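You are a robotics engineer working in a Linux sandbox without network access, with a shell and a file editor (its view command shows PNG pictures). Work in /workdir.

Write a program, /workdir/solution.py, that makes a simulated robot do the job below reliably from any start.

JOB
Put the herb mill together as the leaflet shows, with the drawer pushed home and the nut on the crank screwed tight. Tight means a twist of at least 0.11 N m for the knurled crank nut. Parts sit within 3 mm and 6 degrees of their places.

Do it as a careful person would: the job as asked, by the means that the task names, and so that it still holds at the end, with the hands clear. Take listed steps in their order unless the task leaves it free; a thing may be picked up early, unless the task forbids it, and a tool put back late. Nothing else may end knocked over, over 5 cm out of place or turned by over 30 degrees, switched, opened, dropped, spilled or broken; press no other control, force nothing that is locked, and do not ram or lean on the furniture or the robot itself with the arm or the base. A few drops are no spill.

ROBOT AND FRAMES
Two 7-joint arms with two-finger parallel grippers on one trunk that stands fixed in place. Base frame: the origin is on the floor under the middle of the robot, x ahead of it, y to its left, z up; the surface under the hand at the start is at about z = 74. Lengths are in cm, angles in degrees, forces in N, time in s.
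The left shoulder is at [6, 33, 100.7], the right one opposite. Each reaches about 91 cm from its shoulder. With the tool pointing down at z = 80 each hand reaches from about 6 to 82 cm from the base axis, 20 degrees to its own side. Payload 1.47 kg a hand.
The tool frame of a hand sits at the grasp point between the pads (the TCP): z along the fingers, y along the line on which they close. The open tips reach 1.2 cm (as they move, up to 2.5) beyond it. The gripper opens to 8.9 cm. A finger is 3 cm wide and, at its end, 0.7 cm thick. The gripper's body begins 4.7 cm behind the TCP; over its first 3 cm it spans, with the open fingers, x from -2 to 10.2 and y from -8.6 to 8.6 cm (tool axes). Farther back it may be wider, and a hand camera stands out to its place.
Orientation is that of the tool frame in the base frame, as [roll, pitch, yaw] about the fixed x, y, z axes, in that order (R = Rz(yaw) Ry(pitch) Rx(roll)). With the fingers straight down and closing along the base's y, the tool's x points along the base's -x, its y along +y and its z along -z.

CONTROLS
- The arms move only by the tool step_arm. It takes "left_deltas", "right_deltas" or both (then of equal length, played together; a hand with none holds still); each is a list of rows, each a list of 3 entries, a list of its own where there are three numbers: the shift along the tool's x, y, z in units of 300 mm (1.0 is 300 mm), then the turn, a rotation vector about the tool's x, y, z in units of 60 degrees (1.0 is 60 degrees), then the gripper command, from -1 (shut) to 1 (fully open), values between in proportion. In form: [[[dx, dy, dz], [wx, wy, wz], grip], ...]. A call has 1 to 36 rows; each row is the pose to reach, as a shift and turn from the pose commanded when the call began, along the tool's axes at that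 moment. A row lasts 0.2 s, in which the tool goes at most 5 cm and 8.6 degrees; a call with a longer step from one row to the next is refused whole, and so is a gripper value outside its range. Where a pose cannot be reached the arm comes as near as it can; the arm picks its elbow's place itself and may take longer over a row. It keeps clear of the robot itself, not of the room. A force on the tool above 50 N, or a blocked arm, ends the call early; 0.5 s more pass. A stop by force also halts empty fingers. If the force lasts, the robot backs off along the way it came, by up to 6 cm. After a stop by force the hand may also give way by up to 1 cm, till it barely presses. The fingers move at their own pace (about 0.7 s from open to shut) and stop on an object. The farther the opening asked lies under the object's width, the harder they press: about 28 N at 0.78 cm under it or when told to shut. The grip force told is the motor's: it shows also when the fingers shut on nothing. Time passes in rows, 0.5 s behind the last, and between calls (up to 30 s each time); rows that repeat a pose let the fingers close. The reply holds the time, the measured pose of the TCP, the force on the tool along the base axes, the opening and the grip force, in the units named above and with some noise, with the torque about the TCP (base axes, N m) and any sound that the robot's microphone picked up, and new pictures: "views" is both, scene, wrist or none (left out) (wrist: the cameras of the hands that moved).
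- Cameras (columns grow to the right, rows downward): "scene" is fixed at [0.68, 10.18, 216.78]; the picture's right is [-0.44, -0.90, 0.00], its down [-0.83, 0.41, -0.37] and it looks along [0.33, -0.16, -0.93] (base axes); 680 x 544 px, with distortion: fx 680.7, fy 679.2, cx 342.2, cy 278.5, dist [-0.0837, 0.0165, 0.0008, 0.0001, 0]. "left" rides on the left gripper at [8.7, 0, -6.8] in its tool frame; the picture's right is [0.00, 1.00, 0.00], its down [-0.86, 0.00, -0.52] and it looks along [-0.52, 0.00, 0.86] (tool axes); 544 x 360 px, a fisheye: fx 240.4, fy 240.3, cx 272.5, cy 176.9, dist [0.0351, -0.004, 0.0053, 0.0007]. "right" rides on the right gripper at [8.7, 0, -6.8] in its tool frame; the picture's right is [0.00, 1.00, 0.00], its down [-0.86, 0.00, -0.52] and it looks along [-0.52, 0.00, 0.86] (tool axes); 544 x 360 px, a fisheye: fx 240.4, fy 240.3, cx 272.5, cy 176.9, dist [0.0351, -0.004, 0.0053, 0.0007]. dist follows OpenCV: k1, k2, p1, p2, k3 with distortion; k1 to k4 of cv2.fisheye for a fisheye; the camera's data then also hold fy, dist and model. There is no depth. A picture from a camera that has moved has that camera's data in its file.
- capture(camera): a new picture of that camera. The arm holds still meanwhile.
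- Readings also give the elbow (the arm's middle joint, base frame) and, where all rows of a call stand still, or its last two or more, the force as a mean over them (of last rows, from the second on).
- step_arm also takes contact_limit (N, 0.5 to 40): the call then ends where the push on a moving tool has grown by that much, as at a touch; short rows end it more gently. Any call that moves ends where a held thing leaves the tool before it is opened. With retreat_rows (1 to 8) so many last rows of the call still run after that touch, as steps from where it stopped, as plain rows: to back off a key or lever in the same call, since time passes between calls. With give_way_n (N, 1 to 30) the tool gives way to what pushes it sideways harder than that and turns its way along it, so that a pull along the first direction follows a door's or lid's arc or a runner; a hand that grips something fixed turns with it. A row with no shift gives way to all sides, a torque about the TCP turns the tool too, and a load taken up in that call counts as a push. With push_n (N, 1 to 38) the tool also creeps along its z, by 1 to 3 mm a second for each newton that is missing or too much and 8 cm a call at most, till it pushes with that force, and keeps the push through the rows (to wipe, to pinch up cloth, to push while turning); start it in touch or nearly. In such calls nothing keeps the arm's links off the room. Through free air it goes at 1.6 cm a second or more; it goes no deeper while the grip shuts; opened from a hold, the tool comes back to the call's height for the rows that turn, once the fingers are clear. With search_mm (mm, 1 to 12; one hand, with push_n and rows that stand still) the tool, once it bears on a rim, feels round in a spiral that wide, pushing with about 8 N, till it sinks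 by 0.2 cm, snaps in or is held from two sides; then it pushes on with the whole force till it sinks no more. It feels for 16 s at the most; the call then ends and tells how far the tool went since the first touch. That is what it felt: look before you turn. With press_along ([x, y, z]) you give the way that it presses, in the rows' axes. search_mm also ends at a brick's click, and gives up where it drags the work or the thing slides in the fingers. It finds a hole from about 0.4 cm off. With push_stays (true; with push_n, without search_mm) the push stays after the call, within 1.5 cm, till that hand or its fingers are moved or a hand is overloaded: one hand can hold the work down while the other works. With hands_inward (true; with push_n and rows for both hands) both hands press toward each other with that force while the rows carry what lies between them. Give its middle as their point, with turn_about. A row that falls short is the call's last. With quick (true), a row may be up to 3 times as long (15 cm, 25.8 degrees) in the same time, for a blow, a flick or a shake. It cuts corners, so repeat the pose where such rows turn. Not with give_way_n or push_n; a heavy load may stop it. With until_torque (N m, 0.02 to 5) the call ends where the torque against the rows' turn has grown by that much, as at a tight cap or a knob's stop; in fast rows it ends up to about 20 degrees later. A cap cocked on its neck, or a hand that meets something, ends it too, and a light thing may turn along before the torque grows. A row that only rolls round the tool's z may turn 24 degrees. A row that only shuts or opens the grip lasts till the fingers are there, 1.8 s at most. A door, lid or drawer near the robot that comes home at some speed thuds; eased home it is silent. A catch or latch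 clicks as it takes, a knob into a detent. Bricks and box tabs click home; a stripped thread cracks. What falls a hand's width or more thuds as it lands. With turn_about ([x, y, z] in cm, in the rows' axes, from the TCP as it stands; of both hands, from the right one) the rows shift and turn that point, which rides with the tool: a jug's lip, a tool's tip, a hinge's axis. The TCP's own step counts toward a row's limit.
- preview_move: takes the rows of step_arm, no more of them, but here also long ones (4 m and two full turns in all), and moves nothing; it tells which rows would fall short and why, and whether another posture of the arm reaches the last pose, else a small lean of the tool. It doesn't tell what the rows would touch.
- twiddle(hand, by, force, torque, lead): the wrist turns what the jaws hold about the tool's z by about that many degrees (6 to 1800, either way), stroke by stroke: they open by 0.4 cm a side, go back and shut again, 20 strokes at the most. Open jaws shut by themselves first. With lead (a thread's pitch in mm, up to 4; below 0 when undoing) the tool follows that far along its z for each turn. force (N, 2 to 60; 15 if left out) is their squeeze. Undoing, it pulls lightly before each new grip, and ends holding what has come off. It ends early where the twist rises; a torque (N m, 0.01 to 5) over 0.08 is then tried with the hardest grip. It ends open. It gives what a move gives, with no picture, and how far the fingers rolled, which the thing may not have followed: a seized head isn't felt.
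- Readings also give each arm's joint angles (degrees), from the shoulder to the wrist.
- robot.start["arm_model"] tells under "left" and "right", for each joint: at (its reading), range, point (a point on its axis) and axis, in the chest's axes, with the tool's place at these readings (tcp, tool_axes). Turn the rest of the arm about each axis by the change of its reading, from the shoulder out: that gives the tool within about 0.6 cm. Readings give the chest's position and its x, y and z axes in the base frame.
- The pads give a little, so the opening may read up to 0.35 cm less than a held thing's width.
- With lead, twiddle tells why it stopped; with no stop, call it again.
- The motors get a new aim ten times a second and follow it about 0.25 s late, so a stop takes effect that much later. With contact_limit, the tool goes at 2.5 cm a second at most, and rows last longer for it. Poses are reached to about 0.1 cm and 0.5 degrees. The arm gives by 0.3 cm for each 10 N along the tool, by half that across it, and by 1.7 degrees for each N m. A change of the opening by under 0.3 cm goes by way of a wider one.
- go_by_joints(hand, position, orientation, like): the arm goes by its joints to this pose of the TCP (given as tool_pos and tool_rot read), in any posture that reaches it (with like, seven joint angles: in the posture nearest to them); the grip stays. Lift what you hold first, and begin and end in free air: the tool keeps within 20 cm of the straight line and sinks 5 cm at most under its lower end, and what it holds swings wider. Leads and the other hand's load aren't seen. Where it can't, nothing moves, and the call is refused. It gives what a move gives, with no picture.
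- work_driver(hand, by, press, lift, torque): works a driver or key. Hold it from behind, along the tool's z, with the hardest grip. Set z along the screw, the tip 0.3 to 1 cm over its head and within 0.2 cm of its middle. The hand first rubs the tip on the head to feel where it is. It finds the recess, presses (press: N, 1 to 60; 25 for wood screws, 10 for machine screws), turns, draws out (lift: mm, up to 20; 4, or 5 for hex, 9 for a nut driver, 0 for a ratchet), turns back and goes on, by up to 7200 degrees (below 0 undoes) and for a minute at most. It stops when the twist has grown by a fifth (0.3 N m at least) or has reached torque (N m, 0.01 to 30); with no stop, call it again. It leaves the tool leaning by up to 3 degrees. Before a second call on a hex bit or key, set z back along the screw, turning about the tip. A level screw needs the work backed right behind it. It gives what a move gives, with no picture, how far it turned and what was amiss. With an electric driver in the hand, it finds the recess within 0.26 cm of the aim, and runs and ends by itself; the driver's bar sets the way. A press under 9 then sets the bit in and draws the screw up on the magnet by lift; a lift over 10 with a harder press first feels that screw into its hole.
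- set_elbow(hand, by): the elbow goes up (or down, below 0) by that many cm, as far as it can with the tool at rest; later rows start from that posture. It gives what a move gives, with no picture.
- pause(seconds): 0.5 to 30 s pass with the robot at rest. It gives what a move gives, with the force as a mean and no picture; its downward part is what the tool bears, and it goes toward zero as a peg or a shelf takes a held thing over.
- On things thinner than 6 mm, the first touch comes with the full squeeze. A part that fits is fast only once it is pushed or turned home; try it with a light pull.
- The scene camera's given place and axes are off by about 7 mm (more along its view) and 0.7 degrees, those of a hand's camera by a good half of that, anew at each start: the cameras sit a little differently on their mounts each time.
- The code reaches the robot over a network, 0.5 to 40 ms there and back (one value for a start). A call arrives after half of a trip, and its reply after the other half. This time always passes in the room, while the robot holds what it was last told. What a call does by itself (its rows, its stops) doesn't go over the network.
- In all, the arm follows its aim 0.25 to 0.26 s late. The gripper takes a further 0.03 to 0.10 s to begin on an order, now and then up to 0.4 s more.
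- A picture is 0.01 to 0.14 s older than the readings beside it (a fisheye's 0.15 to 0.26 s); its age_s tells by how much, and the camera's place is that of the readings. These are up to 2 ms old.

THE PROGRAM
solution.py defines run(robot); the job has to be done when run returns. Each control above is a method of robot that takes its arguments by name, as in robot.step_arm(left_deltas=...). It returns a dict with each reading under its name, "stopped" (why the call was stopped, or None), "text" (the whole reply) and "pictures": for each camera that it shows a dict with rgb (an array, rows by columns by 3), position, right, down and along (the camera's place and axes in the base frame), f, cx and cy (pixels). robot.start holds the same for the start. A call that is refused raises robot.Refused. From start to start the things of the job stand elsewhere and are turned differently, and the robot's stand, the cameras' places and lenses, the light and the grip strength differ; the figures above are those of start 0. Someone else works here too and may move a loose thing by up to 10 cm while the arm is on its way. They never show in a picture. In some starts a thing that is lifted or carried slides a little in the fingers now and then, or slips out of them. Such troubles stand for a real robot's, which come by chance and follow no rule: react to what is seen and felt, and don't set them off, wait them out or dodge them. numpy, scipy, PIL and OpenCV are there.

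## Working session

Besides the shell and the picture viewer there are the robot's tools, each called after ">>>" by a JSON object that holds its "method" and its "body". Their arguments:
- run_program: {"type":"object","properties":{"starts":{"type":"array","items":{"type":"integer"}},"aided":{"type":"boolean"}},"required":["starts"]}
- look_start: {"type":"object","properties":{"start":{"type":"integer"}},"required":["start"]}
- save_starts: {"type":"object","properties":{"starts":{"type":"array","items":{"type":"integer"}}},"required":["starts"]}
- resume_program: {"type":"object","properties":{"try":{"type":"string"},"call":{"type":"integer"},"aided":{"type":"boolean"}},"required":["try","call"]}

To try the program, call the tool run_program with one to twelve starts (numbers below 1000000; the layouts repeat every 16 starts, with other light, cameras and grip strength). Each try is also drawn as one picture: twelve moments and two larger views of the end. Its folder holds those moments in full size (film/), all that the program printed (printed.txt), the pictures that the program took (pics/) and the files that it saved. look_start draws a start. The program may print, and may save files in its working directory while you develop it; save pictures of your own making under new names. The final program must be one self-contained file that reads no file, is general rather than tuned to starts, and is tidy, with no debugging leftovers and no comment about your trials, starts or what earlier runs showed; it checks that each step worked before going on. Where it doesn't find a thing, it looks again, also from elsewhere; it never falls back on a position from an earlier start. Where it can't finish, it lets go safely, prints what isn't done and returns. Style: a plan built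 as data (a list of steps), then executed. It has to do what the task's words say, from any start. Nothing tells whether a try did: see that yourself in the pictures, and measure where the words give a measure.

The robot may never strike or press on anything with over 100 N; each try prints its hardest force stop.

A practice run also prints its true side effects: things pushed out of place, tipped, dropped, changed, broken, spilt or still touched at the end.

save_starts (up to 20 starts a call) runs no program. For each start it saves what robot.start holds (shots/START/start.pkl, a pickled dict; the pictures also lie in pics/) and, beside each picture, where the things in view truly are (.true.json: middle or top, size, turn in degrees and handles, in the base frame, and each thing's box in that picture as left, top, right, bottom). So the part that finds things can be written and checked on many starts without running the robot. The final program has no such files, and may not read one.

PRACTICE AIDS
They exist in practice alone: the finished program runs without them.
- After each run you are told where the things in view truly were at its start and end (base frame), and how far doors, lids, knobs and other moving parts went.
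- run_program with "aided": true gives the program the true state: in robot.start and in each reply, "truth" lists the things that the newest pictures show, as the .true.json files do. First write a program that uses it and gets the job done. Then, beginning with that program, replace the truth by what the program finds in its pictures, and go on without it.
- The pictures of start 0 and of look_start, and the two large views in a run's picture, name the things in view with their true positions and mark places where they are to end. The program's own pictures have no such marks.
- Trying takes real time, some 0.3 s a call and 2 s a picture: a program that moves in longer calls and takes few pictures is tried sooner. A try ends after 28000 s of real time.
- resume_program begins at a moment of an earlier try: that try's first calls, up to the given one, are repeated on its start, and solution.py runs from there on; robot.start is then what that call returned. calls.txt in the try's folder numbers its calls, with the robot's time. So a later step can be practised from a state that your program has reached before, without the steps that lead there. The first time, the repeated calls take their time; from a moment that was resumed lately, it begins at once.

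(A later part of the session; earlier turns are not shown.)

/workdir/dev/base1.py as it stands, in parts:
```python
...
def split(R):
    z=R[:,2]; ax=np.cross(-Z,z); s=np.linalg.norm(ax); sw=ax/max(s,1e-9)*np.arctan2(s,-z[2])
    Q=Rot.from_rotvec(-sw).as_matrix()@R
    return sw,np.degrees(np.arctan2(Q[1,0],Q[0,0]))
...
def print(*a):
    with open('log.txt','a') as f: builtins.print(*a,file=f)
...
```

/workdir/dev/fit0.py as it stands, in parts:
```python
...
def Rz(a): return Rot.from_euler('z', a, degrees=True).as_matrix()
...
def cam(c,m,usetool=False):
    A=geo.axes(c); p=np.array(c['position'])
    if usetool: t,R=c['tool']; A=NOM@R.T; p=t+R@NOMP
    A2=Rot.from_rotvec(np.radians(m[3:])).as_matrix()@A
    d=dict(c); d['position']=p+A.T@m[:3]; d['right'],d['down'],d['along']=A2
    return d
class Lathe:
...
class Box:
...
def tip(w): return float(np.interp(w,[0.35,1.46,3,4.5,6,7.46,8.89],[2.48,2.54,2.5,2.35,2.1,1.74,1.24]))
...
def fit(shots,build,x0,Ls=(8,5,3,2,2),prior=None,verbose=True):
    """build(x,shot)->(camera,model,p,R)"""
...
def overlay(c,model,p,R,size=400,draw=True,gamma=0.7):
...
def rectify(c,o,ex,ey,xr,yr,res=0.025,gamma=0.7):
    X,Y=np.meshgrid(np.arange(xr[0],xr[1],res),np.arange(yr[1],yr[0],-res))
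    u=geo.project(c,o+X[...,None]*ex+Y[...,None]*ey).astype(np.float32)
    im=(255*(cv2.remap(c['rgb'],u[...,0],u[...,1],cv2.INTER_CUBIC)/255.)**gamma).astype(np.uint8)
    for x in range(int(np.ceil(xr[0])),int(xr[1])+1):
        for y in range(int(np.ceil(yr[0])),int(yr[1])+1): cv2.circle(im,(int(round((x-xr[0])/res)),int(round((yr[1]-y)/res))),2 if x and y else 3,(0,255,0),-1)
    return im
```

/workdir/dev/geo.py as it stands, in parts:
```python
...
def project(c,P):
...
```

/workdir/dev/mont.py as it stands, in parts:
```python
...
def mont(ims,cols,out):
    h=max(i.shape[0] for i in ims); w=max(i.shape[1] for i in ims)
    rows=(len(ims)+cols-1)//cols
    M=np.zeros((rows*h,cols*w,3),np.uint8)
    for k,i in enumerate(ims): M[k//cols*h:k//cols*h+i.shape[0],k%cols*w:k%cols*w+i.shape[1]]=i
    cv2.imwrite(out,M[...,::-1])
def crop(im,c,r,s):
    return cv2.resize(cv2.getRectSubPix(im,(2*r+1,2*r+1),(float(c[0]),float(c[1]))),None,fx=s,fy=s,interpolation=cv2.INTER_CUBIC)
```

```bash
cd /workdir/dev && cat > m5.py <<'EOF'
from fit0 import *; from mont import mont,crop
A=pickle.load(open(f'../runs/007_start8/shots.pkl','rb'))
print([(i,s['tag']) for i,s in enumerate(A)])
def cr(tag,P,r,k=0):
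    c=[s for s in A if s['tag']==tag][k]
    return (255*(cv2.resize(crop(c['rgb'],geo.project(c,np.array(P)),r,1),(400,400),interpolation=cv2.INTER_CUBIC)/255.)**.7).astype(np.uint8)
mont([cr('drawer before',[36,13,79],130),cr('drawer in',[37,12.5,79],70),cr('mill crank',[42.5,-8,75],35,0),cr('mill crank',[42.5,-8,75],35,2),
 cr('top',[42.5,10.3,92.5],35,0),cr('top',[42.5,10.3,92.5],35,1),cr('top',[42.5,10.3,92.5],35,2),cr('mill crank down',[42.5,10.3,94],40)],4,'/tmp/a.png')
EOF
python3 m5.py
```

```text
[(0, ''), (1, 'drawer before'), (2, 'drawer in'), (3, 'drawer free'), (4, 'powder drawer placed'), (5, 'ring burr over'), (6, 'ring burr down'), (7, 'ring burr placed'), (8, 'burr spindle over'), (9, 'burr spindle down'), (10, 'burr spindle placed'), (11, 'brass hopper over'), (12, 'brass hopper down'), (13, 'brass hopper placed'), (14, 'hopper cover over'), (15, 'hopper cover down'), (16, 'hopper cover placed'), (17, 'top'), (18, 'top'), (19, 'top'), (20, 'mill crank'), (21, 'mill crank'), (22, 'mill crank'), (23, 'mill crank over'), (24, 'mill crank down'), (25, 'mill crank placed'), (26, 'knurled crank nut over'), (27, 'knurled crank nut down'), (28, 'tw'), (29, 'tw'), (30, 'end')]
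```

View /tmp/a.png

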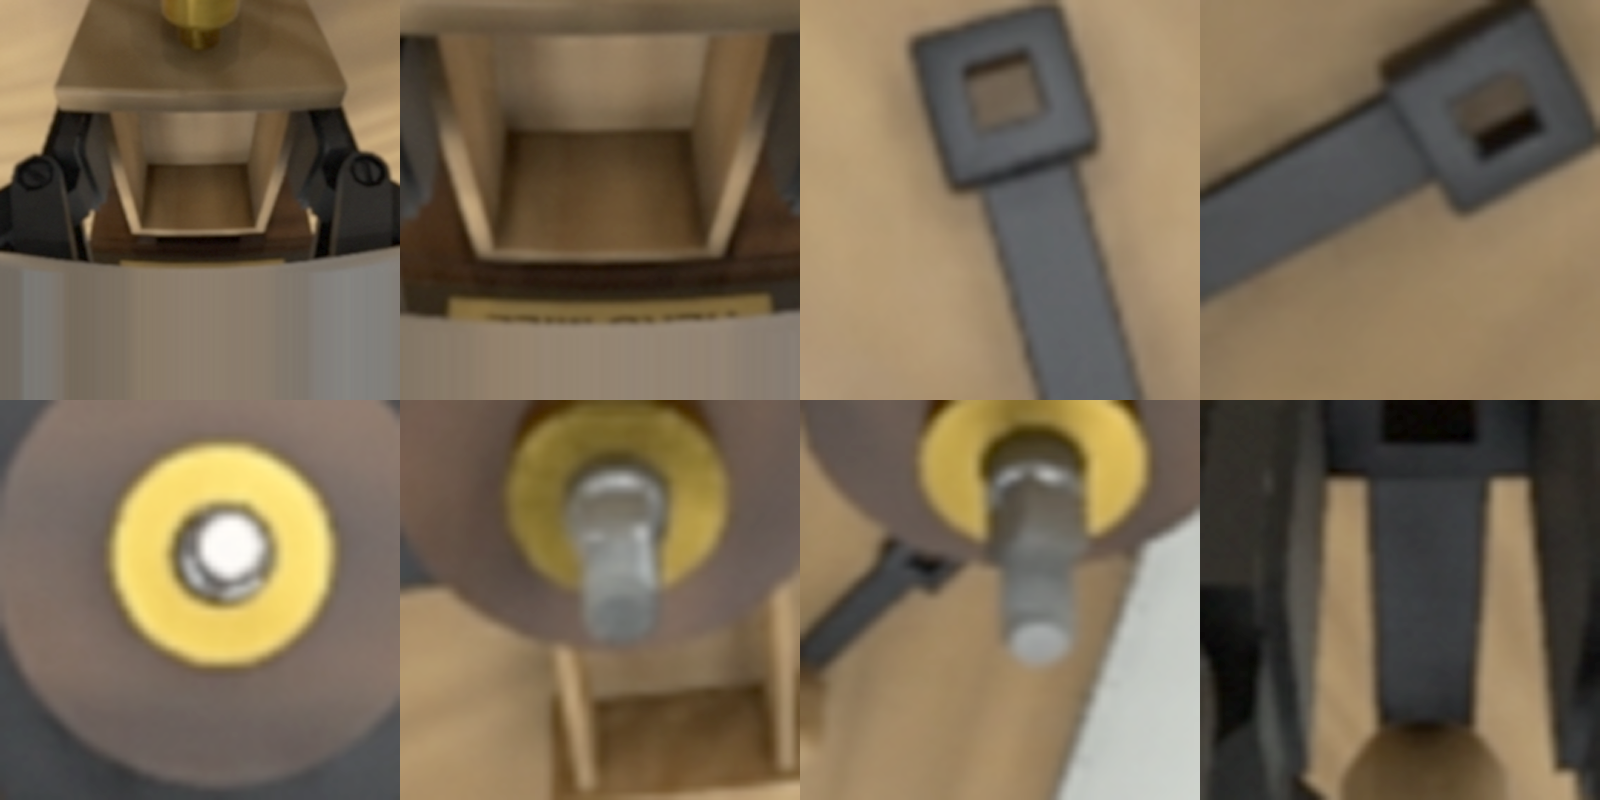

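```bash
cd /workdir/dev && rm -f /tmp/a.png && cat > m6.py <<'EOF'
from fit0 import *; from mont import mont,crop
import fit0
def body(d=None): return [Box(6.6,6.6,(0,1.2)),Box(5.17,5.17,(1.2,7)),Box(5.45,5.45,(7,9.0),24),Lathe([(.55,9.0)])]
A=pickle.load(open(f'../runs/006_start3/shots.pkl','rb')); cal=pickle.load(open('cal3.pkl','rb'))
ims=[]
# fingers
keep=fit0.fingers; fit0.fingers=lambda w:[]
def fing(w,d): return [Box(d[0],tuple(sorted((s*(w/2+d[1]),s*(w/2+d[2])))),(-2.2+tip(w),tip(w)+d[3])) for s in (1,-1)]
for hand in ('left','right'):
    S=[s for s in A if s['cam']==hand and s['width']>8.8 and s['tag'].split()[-1] not in('side','side2','under')][5:14]
    b=lambda x,s:(cam(s,cal[hand][:6],True),fing(s['width'],x),s['tool'][0],s['tool'][1])
    x=fit(S,b,[1.55,0,.7,0],(4,3,2),prior=[.2]*4); print(hand,x)
    c,m,p,R=b(x,S[3]); ims.append(overlay(c,m[:1],p,R,gamma=.5))
fit0.fingers=keep
# crank
B=pickle.load(open(f'../runs/007_start8/shots.pkl','rb')); t=B[0]['truth']['herb mill body']
def crank(d):
    h=d[0]; g=d[1]
    return [Box((-h,h),(g,h),(0,d[2]),5),Box((-h,h),(-h,-g),(0,d[2]),5),Box((-h,-g),g,(0,d[2]),5),Box((g,h),g,(0,d[2]),5),Box((h,d[3]),d[4],(0,d[5])),Lathe([(d[7],d[5]),(1.2,d[8]),(1.2,d[9]),(d[10],3.8)],at=(d[6],0,0))]
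S=[s for s in B if s['cam']=='right' and s['tag'] in('mill crank','top','hopper cover placed','hopper cover over')]
tc=B[20]['truth']['mill crank']
def b(x,s):
    s=s.copy()
    if s.get('k'): return cam(s,x[:6],True),crank(x[14:]),x[10:13],Rz(x[13])
    return cam(s,x[:6],True),body(),x[6:9],Rz(x[9])
S2=S+[dict(s,k=1) for s in S if s['tag']=='mill crank']
D=[1.1,.47,.7,8.0,.6,.4,7.3,1.0,1.0,3.3,.8]
x=np.r_[np.zeros(6),t['centre'][:2],74,t['yaw'],np.array([*tc['centre'][:2],74])-Rz(tc['yaw'])[:,0]*3.7,tc['yaw'],D]
x=fit(S2,b,x,(12,8,5,3),prior=[.5]*6+[.1,.1,.05,.5]*2+[.001]*len(D)); x=fit(S2,b,x,(4,3,2,2),prior=[.5]*6+[.1,.1,.05,.5]*2+[.1]*len(D))
print(x[:6],x[6:10],x[10:14],tc,x[14:],D,sep='\n')
ims+=[overlay(*b(x,s)) for s in S2[-3:-1]]
mR=x[:6]
c=cam(B[19],mR,True); o=np.array([42.55,10.3,81.0]); d=o-c['position']; d[2]=0; d/=np.linalg.norm(d)
ims.append(rectify(c,o+[0,0,10],np.cross(d,[0,0,1]),np.array([0,0,1.]),(-2,2),(-.5,3.5),.01))
# left: drawer at the mouth
S=[s for s in B if s['cam']=='left' and s['tag'] in('ring burr over','ring burr placed','burr spindle placed','brass hopper placed','burr spindle over','powder drawer placed','drawer free')]
b=lambda x,s:(cam(s,x[:6],True),body(),x[6:9],Rz(x[9]))
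y=fit(S,b,np.r_[np.zeros(6),x[6:10]],(14,10,6,4,3,2),prior=[.5]*6+[.01,.01,.01,.1]); print(y)
R=Rz(y[9])
for i in (2,3): ims.append(rectify(cam(B[i],y[:6],True),y[6:9]-R[:,1]*5.2,R[:,0],R[:,2],(-4,4),(1,9),.02))
x3=cal['left']; R=Rz(x3[9]); c=[s for s in A if s['tag']=='herb mill body' and s['cam']=='left']
x=pickle.load(open('cal2.pkl','rb'))['004_start12','left',True]; S=pickle.load(open(f'../runs/004_start12/shots.pkl','rb'))
x=fit(S[7:14],b,x[:10],(5,3,2,2),prior=[.5]*6+[1,1,.02,1]); R=Rz(x[9]); print(x)
ims.append(rectify(cam(S[12],x[:6],True),x[6:9]-R[:,1]*5.2,R[:,0],R[:,2],(-4,4),(0,8),.02,.5))
mont(ims,4,'/tmp/a.png')
EOF
python3 m6.py; ls /tmp/a.png
```

```text
n 901 median|r| 0.272 rms 0.463
left [ 1.477  0.009  0.787 -0.145]
n 884 median|r| 0.136 rms 0.361
right [ 1.468  0.022  0.788 -0.137]
n 2334 median|r| 0.421 rms 0.596
n 2271 median|r| 0.32 rms 0.534
[-0.173  0.451  0.384  0.319  0.534  0.049]
[  42.577   10.312   74.083 -112.114]
[  42.974   -7.164   74.099 -119.127]
{'name': 'mill crank', 'centre': [41.2, -10.4, 75.9], 'size': [9.6, 2.4, 3.8], 'yaw': -119.0, 'tilt': 0, 'foot_top_z': [74.0, 77.8]}
[1.075 0.479 0.833 8.023 0.72  0.274 7.349 0.874 1.031 3.304 0.794]
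[1.1, 0.47, 0.7, 8.0, 0.6, 0.4, 7.3, 1.0, 1.0, 3.3, 0.8]
n 1210 median|r| 0.49 rms 0.642
[  -0.197    0.026   -0.118   -0.173   -0.585   -0.234   42.576   10.331   74.083 -112.315]
n 1627 median|r| 0.346 rms 0.567
[ -0.124  -0.092   0.928   0.778   0.181   0.162  44.995  -0.447  73.984 -58.014]
/tmp/a.png
```

```bash
cd /workdir && ls -la . dev runs && wc -l dev/*.py && ls -la /tmp/a.png
```

```text
.:
total 40
drwxr-xr-x  7 agent agent 4096 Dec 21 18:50 .
drwxr-xr-x 22 root  root  4096 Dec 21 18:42 ..
drwxr-xr-x  2 agent agent 4096 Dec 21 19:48 dev
drwxr-xr-x  2 agent agent 4096 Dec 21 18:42 pics
drwxr-xr-x  8 agent agent 4096 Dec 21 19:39 runs
drwxr-xr-x 18 agent agent 4096 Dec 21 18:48 shots
-rw-r--r--  1 agent agent 9043 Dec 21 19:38 solution.py
drwxr-xr-x  3 agent agent 4096 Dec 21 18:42 start0

dev:
total 96
drwxr-xr-x 2 agent agent 4096 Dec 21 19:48 .
drwxr-xr-x 7 agent agent 4096 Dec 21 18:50 ..
-rw-r--r-- 1 agent agent 2849 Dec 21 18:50 base0.py
-rw-r--r-- 1 agent agent 6016 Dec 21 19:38 base1.py
-rw-r--r-- 1 agent agent  855 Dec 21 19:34 cal.pkl
-rw-r--r-- 1 agent agent 1231 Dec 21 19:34 cal2.pkl
-rw-r--r-- 1 agent agent  437 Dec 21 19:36 cal3.pkl
-rw-r--r-- 1 agent agent 1500 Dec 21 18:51 exp1.py
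-rw-r--r-- 1 agent agent 1624 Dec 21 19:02 exp2.py
-rw-r--r-- 1 agent agent 1050 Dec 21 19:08 exp3.py
-rw-r--r-- 1 agent agent 2199 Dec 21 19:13 exp4.py
-rw-r--r-- 1 agent agent 3027 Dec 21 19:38 exp5.py
-rw-r--r-- 1 agent agent 6784 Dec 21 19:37 fit0.py
-rw-r--r-- 1 agent agent 1619 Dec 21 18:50 geo.py
-rw-r--r-- 1 agent agent  689 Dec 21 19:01 kin.py
-rw-r--r-- 1 agent agent 1063 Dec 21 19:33 m1.py
-rw-r--r-- 1 agent agent 1364 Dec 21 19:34 m2.py
-rw-r--r-- 1 agent agent 1666 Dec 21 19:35 m3.py
-rw-r--r-- 1 agent agent 1932 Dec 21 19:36 m4.py
-rw-r--r-- 1 agent agent  654 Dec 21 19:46 m5.py
-rw-r--r-- 1 agent agent 3059 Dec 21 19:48 m6.py
-rw-r--r-- 1 agent agent  480 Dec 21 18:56 mont.py

runs:
total 32
drwxr-xr-x 8 agent agent 4096 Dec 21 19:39 .
drwxr-xr-x 7 agent agent 4096 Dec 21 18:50 ..
drwxr-xr-x 3 agent agent 4096 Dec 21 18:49 002_start2
drwxr-xr-x 4 agent agent 4096 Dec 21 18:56 003_start2
drwxr-xr-x 4 agent agent 4096 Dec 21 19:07 004_start12
drwxr-xr-x 4 agent agent 4096 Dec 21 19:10 005_start12
drwxr-xr-x 4 agent agent 4096 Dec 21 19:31 006_start3
drwxr-xr-x 4 agent agent 4096 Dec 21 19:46 007_start8
   57 dev/base0.py
  106 dev/base1.py
   33 dev/exp1.py
   27 dev/exp2.py
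   21 dev/exp3.py
   31 dev/exp4.py
   53 dev/exp5.py
  122 dev/fit0.py
   35 dev/geo.py
   14 dev/kin.py
   19 dev/m1.py
   21 dev/m2.py
   23 dev/m3.py
   22 dev/m4.py
    8 dev/m5.py
   45 dev/m6.py
    9 dev/mont.py
  646 total
-rw-r--r-- 1 agent agent 1151431 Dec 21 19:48 /tmp/a.png
```

```bash
cd /workdir && cat dev/base1.py && cat dev/geo.py && cat dev/kin.py
```

```text
import numpy as np, cv2, pickle
from scipy.spatial.transform import Rotation as Rot
np.set_printoptions(precision=2,suppress=True,linewidth=170)
def rpy(r): return Rot.from_euler('xyz', r, degrees=True).as_matrix()
def Rz(a): return Rot.from_euler('z', a, degrees=True).as_matrix()
def Ry(a): return Rot.from_euler('y', a, degrees=True).as_matrix()
def Rx(a): return Rot.from_euler('x', a, degrees=True).as_matrix()
def wrap(a,m=360): return (a+m/2)%m-m/2
def uv(a): return np.array([np.cos(np.radians(a)),np.sin(np.radians(a)),0])
FLIP=np.diag([1.,-1,-1]); Z=np.array([0,0,1.])
def down(yaw,tilt=0): return Rz(yaw)@Ry(-tilt)@FLIP
SH={'left':np.array([6,33.]),'right':np.array([6,-33.])}
def azim(h,p): return np.degrees(np.arctan2(p[1]-SH[h][1],p[0]-SH[h][0]))
def split(R):
    z=R[:,2]; ax=np.cross(-Z,z); s=np.linalg.norm(ax); sw=ax/max(s,1e-9)*np.arctan2(s,-z[2])
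    Q=Rot.from_rotvec(-sw).as_matrix()@R
    return sw,np.degrees(np.arctan2(Q[1,0],Q[0,0]))
def join(sw,tw): return Rot.from_rotvec(sw).as_matrix()@Rz(tw)@FLIP
CAMP=np.array([8.7,0,-6.8]); CAMA=np.array([-0.5166,0,0.8562])
def G(w): return float(np.clip(w/8.9*2-1,-1,1))
import time
class Timed:
    def __init__(s,r): s.r=r; s.Refused=r.Refused; s.t=r.start['time']
    def __getattr__(s,n):
        def f(**k):
            t=time.time(); rep=getattr(s.r,n)(**k); t2=rep.get('time',s.t)
            with open('times.txt','a') as o: o.write(f"{n} real {time.time()-t:.2f} sim {t2-s.t:.2f} {[x for x in k if 'deltas' not in x]}\n")
            s.t=t2; return rep
        return f
class Bot:
    def __init__(s,robot):
        s.r=Timed(robot); s.last=robot.start; s.shots=[]
        s.grip={h:(G(s.last[h+'_grip_width']) if s.last[h+'_gripper_force']<5 else -1.) for h in SH}
        s.truth={}
        s.note(robot.start)
        s.cmd={h:s.pose(h) for h in ('left','right')}
    def note(s,rep):
        if 'left_tool_pos' in rep: s.last=rep
        for x in rep.get('truth') or []: s.truth[x['name']]=x
        return rep
    def pose(s,h): return np.array(s.last[h+'_tool_pos']),rpy(s.last[h+'_tool_rot'])
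    def twist_now(s,h):
        j7=s.last[h+'_joint angles'][6]; p,R=s.cmd[h]; g=azim(h,p)+(-j7 if h=='right' else j7)*SIGN
        return g+wrap(split(R)[1]-g)
    def rows(s,h,way,step=4.5,turn=8.0):
        p,R=s.cmd[h]; out=[]; sw=split(R)[0]; tw=s.twist_now(h)
        for q,Q,g in way:
            sw2,tw2=split(Q); a=azim(h,q); near=tw+wrap(tw2-tw); tw2=near if abs(near-a)<170 else a+wrap(tw2-a)
            ang=np.degrees(np.linalg.norm(sw2-sw)); ang=np.hypot(ang,abs(tw2-tw)+0.3*ang)
            n=max(1,int(np.ceil(max(np.linalg.norm(q-p)/step,ang/turn))))
            for i in range(1,n+1):
                t=i/n; out.append((p+(q-p)*t,join(sw+(sw2-sw)*t,tw+(tw2-tw)*t),g))
            p,sw,tw=q,sw2,tw2
        return out
    def play(s,h,pts,**kw):
        for k in range(0,len(pts),36):
            p0,R0=s.cmd[h]
            rows=[[list(map(float,R0.T@(p-p0)/30)),list(map(float,np.degrees(Rot.from_matrix(R0.T@R).as_rotvec())/60)),float(g)] for p,R,g in pts[k:k+36]]
            rep=s.note(s.r.step_arm(**{h+'_deltas':rows},**kw))
            p,R,g=pts[k:k+36][-1]; s.grip[h]=g
            mp,mR=s.pose(h)
            if rep['stopped'] or 'out of reach' in rep['text'] or 'push_n' in kw or 'give_way_n' in kw:
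                s.cmd[h]=(mp,mR)
                if 'out of reach' in rep['text']: print('   !!',s.extra(rep))
                if rep['stopped']: break
            else: s.cmd[h]=(p,R)
        return rep
    def extra(s,rep): return [l for l in rep['text'].split('\n') if not l.startswith(('left_','right_','chest','time','pictures')) and 'joints allow' not in l and 'so far' not in l]
    def move(s,h,p=None,R=None,w=None,step=4.5,turn=8.0,hold=0,**kw):
        p=s.cmd[h][0] if p is None else np.array(p,float); R=s.cmd[h][1] if R is None else R; g=s.grip[h] if w is None else G(w)
        pts=s.rows(h,[(p,R,g)],step,turn); pts+=[pts[-1]]*hold
        return s.play(h,pts,**kw)
    def by(s,h,d,**kw): return s.move(h,s.cmd[h][0]+d,**kw)
    def travel(s,h,p,R,w=None,zs=98,hold=1):
        c,C=s.cmd[h]; p=np.array(p,float); g=s.grip[h] if w is None else G(w)
        way=[(np.array([c[0],c[1],max(c[2],zs)]),C,s.grip[h]),(np.array([p[0],p[1],max(p[2],zs)]),R,g),(p,R,g)]
        pts=s.rows(h,way); return s.play(h,pts+[pts[-1]]*hold)
    def settle(s,h,p=None,R=None):
        p=s.cmd[h][0] if p is None else np.array(p,float); R=s.cmd[h][1] if R is None else R
        for i in range(3):
            mp,mR=s.pose(h)
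            if np.linalg.norm(mp-p)<0.03 and np.degrees(Rot.from_matrix(mR.T@R).magnitude())<0.25: break
            if i: s.cmd[h]=(mp,mR)
            s.move(h,p,R,hold=2)
    def say(s,h,tag=''):
        L=s.last; p,R=s.pose(h)
        print(f"{tag}: t={L['time']} p={p} e={p-s.cmd[h][0]} rot={L[h+'_tool_rot']} F={L[h+'_ft_force']} T={L[h+'_ft_torque']} w={L[h+'_grip_width']} gf={L[h+'_gripper_force']}",[x.split('; the commanded')[0] for x in s.extra(L)])
    def shot(s,cam,tag=''):
        rep=s.r.capture(camera=cam); s.note(rep)
        pic=dict(rep['pictures'][cam]); pic['tag']=tag; pic['cam']=cam
        if cam!='scene': pic['tool']=s.pose(cam); pic['width']=s.last[cam+'_grip_width']
        pic['truth']=dict(s.truth)
        s.shots.append(pic); return pic
    def aim(s,h,target,dist,yaw,tilt=0):
        R=down(yaw,tilt); cam=np.array(target)-dist*(R@CAMA)
        return cam-R@CAMP,R
    def tr(s,*names):
        for n in names:
            t=s.truth[n]; print('   truth',n,t['centre'],t['yaw'],t['tilt'],t['foot_top_z'])
    def save(s,name='shots.pkl'): pickle.dump(s.shots,open(name,'wb'))
SIGN=1
def tip(w): return float(np.interp(w,[0.35,1.46,3,4.5,6,7.46,8.89],[2.48,2.54,2.5,2.35,2.1,1.74,1.24]))
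import builtins
def print(*a):
    with open('log.txt','a') as f: builtins.print(*a,file=f)
BODY,DRAWER,RING,SPINDLE,HOPPER,COVER,CRANK,NUT='herb mill body','powder drawer','ring burr','burr spindle','brass hopper','hopper cover','mill crank','knurled crank nut'
import numpy as np, cv2
def axes(c): return np.array([c['right'],c['down'],c['along']],float)
def project(c,P):
    Q=(np.asarray(P,float)-c['position'])@axes(c).T
    d=c['dist']
    if c['model']=='fisheye':
        r=np.hypot(Q[...,0],Q[...,1]); th=np.arctan2(r,Q[...,2]); t2=th*th
        k=th*(1+t2*(d[0]+t2*(d[1]+t2*(d[2]+t2*d[3]))))/np.maximum(r,1e-9)
        x,y=Q[...,0]*k,Q[...,1]*k
    else:
        a,b=Q[...,0]/Q[...,2],Q[...,1]/Q[...,2]; r2=a*a+b*b
        k=1+r2*(d[0]+r2*(d[1]+r2*d[4]))
        x=a*k+2*d[2]*a*b+d[3]*(r2+2*a*a); y=b*k+d[2]*(r2+2*b*b)+2*d[3]*a*b
    return np.stack([c['f']*x+c['cx'],c['fy']*y+c['cy']],-1)
def rays(c,uv):
    uv=np.asarray(uv,float); x=(uv[...,0]-c['cx'])/c['f']; y=(uv[...,1]-c['cy'])/c['fy']; d=c['dist']
    if c['model']=='fisheye':
        rd=np.hypot(x,y); th=rd.copy()
        for _ in range(8):
            t2=th*th; th=rd/(1+t2*(d[0]+t2*(d[1]+t2*(d[2]+t2*d[3]))))
        k=np.sin(th)/np.maximum(rd,1e-9); v=np.stack([x*k,y*k,np.cos(th)],-1)
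    else:
        a,b=x.copy(),y.copy()
        for _ in range(8):
            r2=a*a+b*b; k=1+r2*(d[0]+r2*(d[1]+r2*d[4]))
            a,b=(x-2*d[2]*a*b-d[3]*(r2+2*a*a))/k,(y-d[2]*(r2+2*b*b)-2*d[3]*a*b)/k
        v=np.stack([a,b,np.ones_like(a)],-1); v/=np.linalg.norm(v,axis=-1,keepdims=True)
    return v@axes(c)
def onplane(c,uv,z):
    v=rays(c,uv); return c['position']+v*((z-c['position'][2])/v[...,2])[...,None]
def tri(obs):
    A=np.zeros((3,3)); b=np.zeros(3)
    for c,uv in obs:
        v=rays(c,np.array([uv],float))[0]; M=np.eye(3)-np.outer(v,v); A+=M; b+=M@c['position']
    return np.linalg.solve(A,b)
import numpy as np
from scipy.spatial.transform import Rotation as Rot
class Kin:
    def __init__(s,m,chest=(0,0,100.7)):
        s.at=np.array(m['at']); s.rng=np.array(m['range']); s.pt=np.array(m['point'])+chest
        s.ax=np.array(m['axis']); s.ax/=np.linalg.norm(s.ax,axis=1,keepdims=True)
        s.tcp=np.array(m['tcp'])+chest; s.R=np.array(m['tool_axes']).T
    def fk(s,q):
        R=np.eye(3); t=np.zeros(3); P=[];A=[]
        for i in range(7):
            P.append(R@s.pt[i]+t); A.append(R@s.ax[i])
            Q=Rot.from_rotvec(s.ax[i]*np.radians(q[i]-s.at[i])).as_matrix()
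            t=R@(s.pt[i]-Q@s.pt[i])+t; R=R@Q
        return R@s.tcp+t,R@s.R,np.array(P),np.array(A)
```

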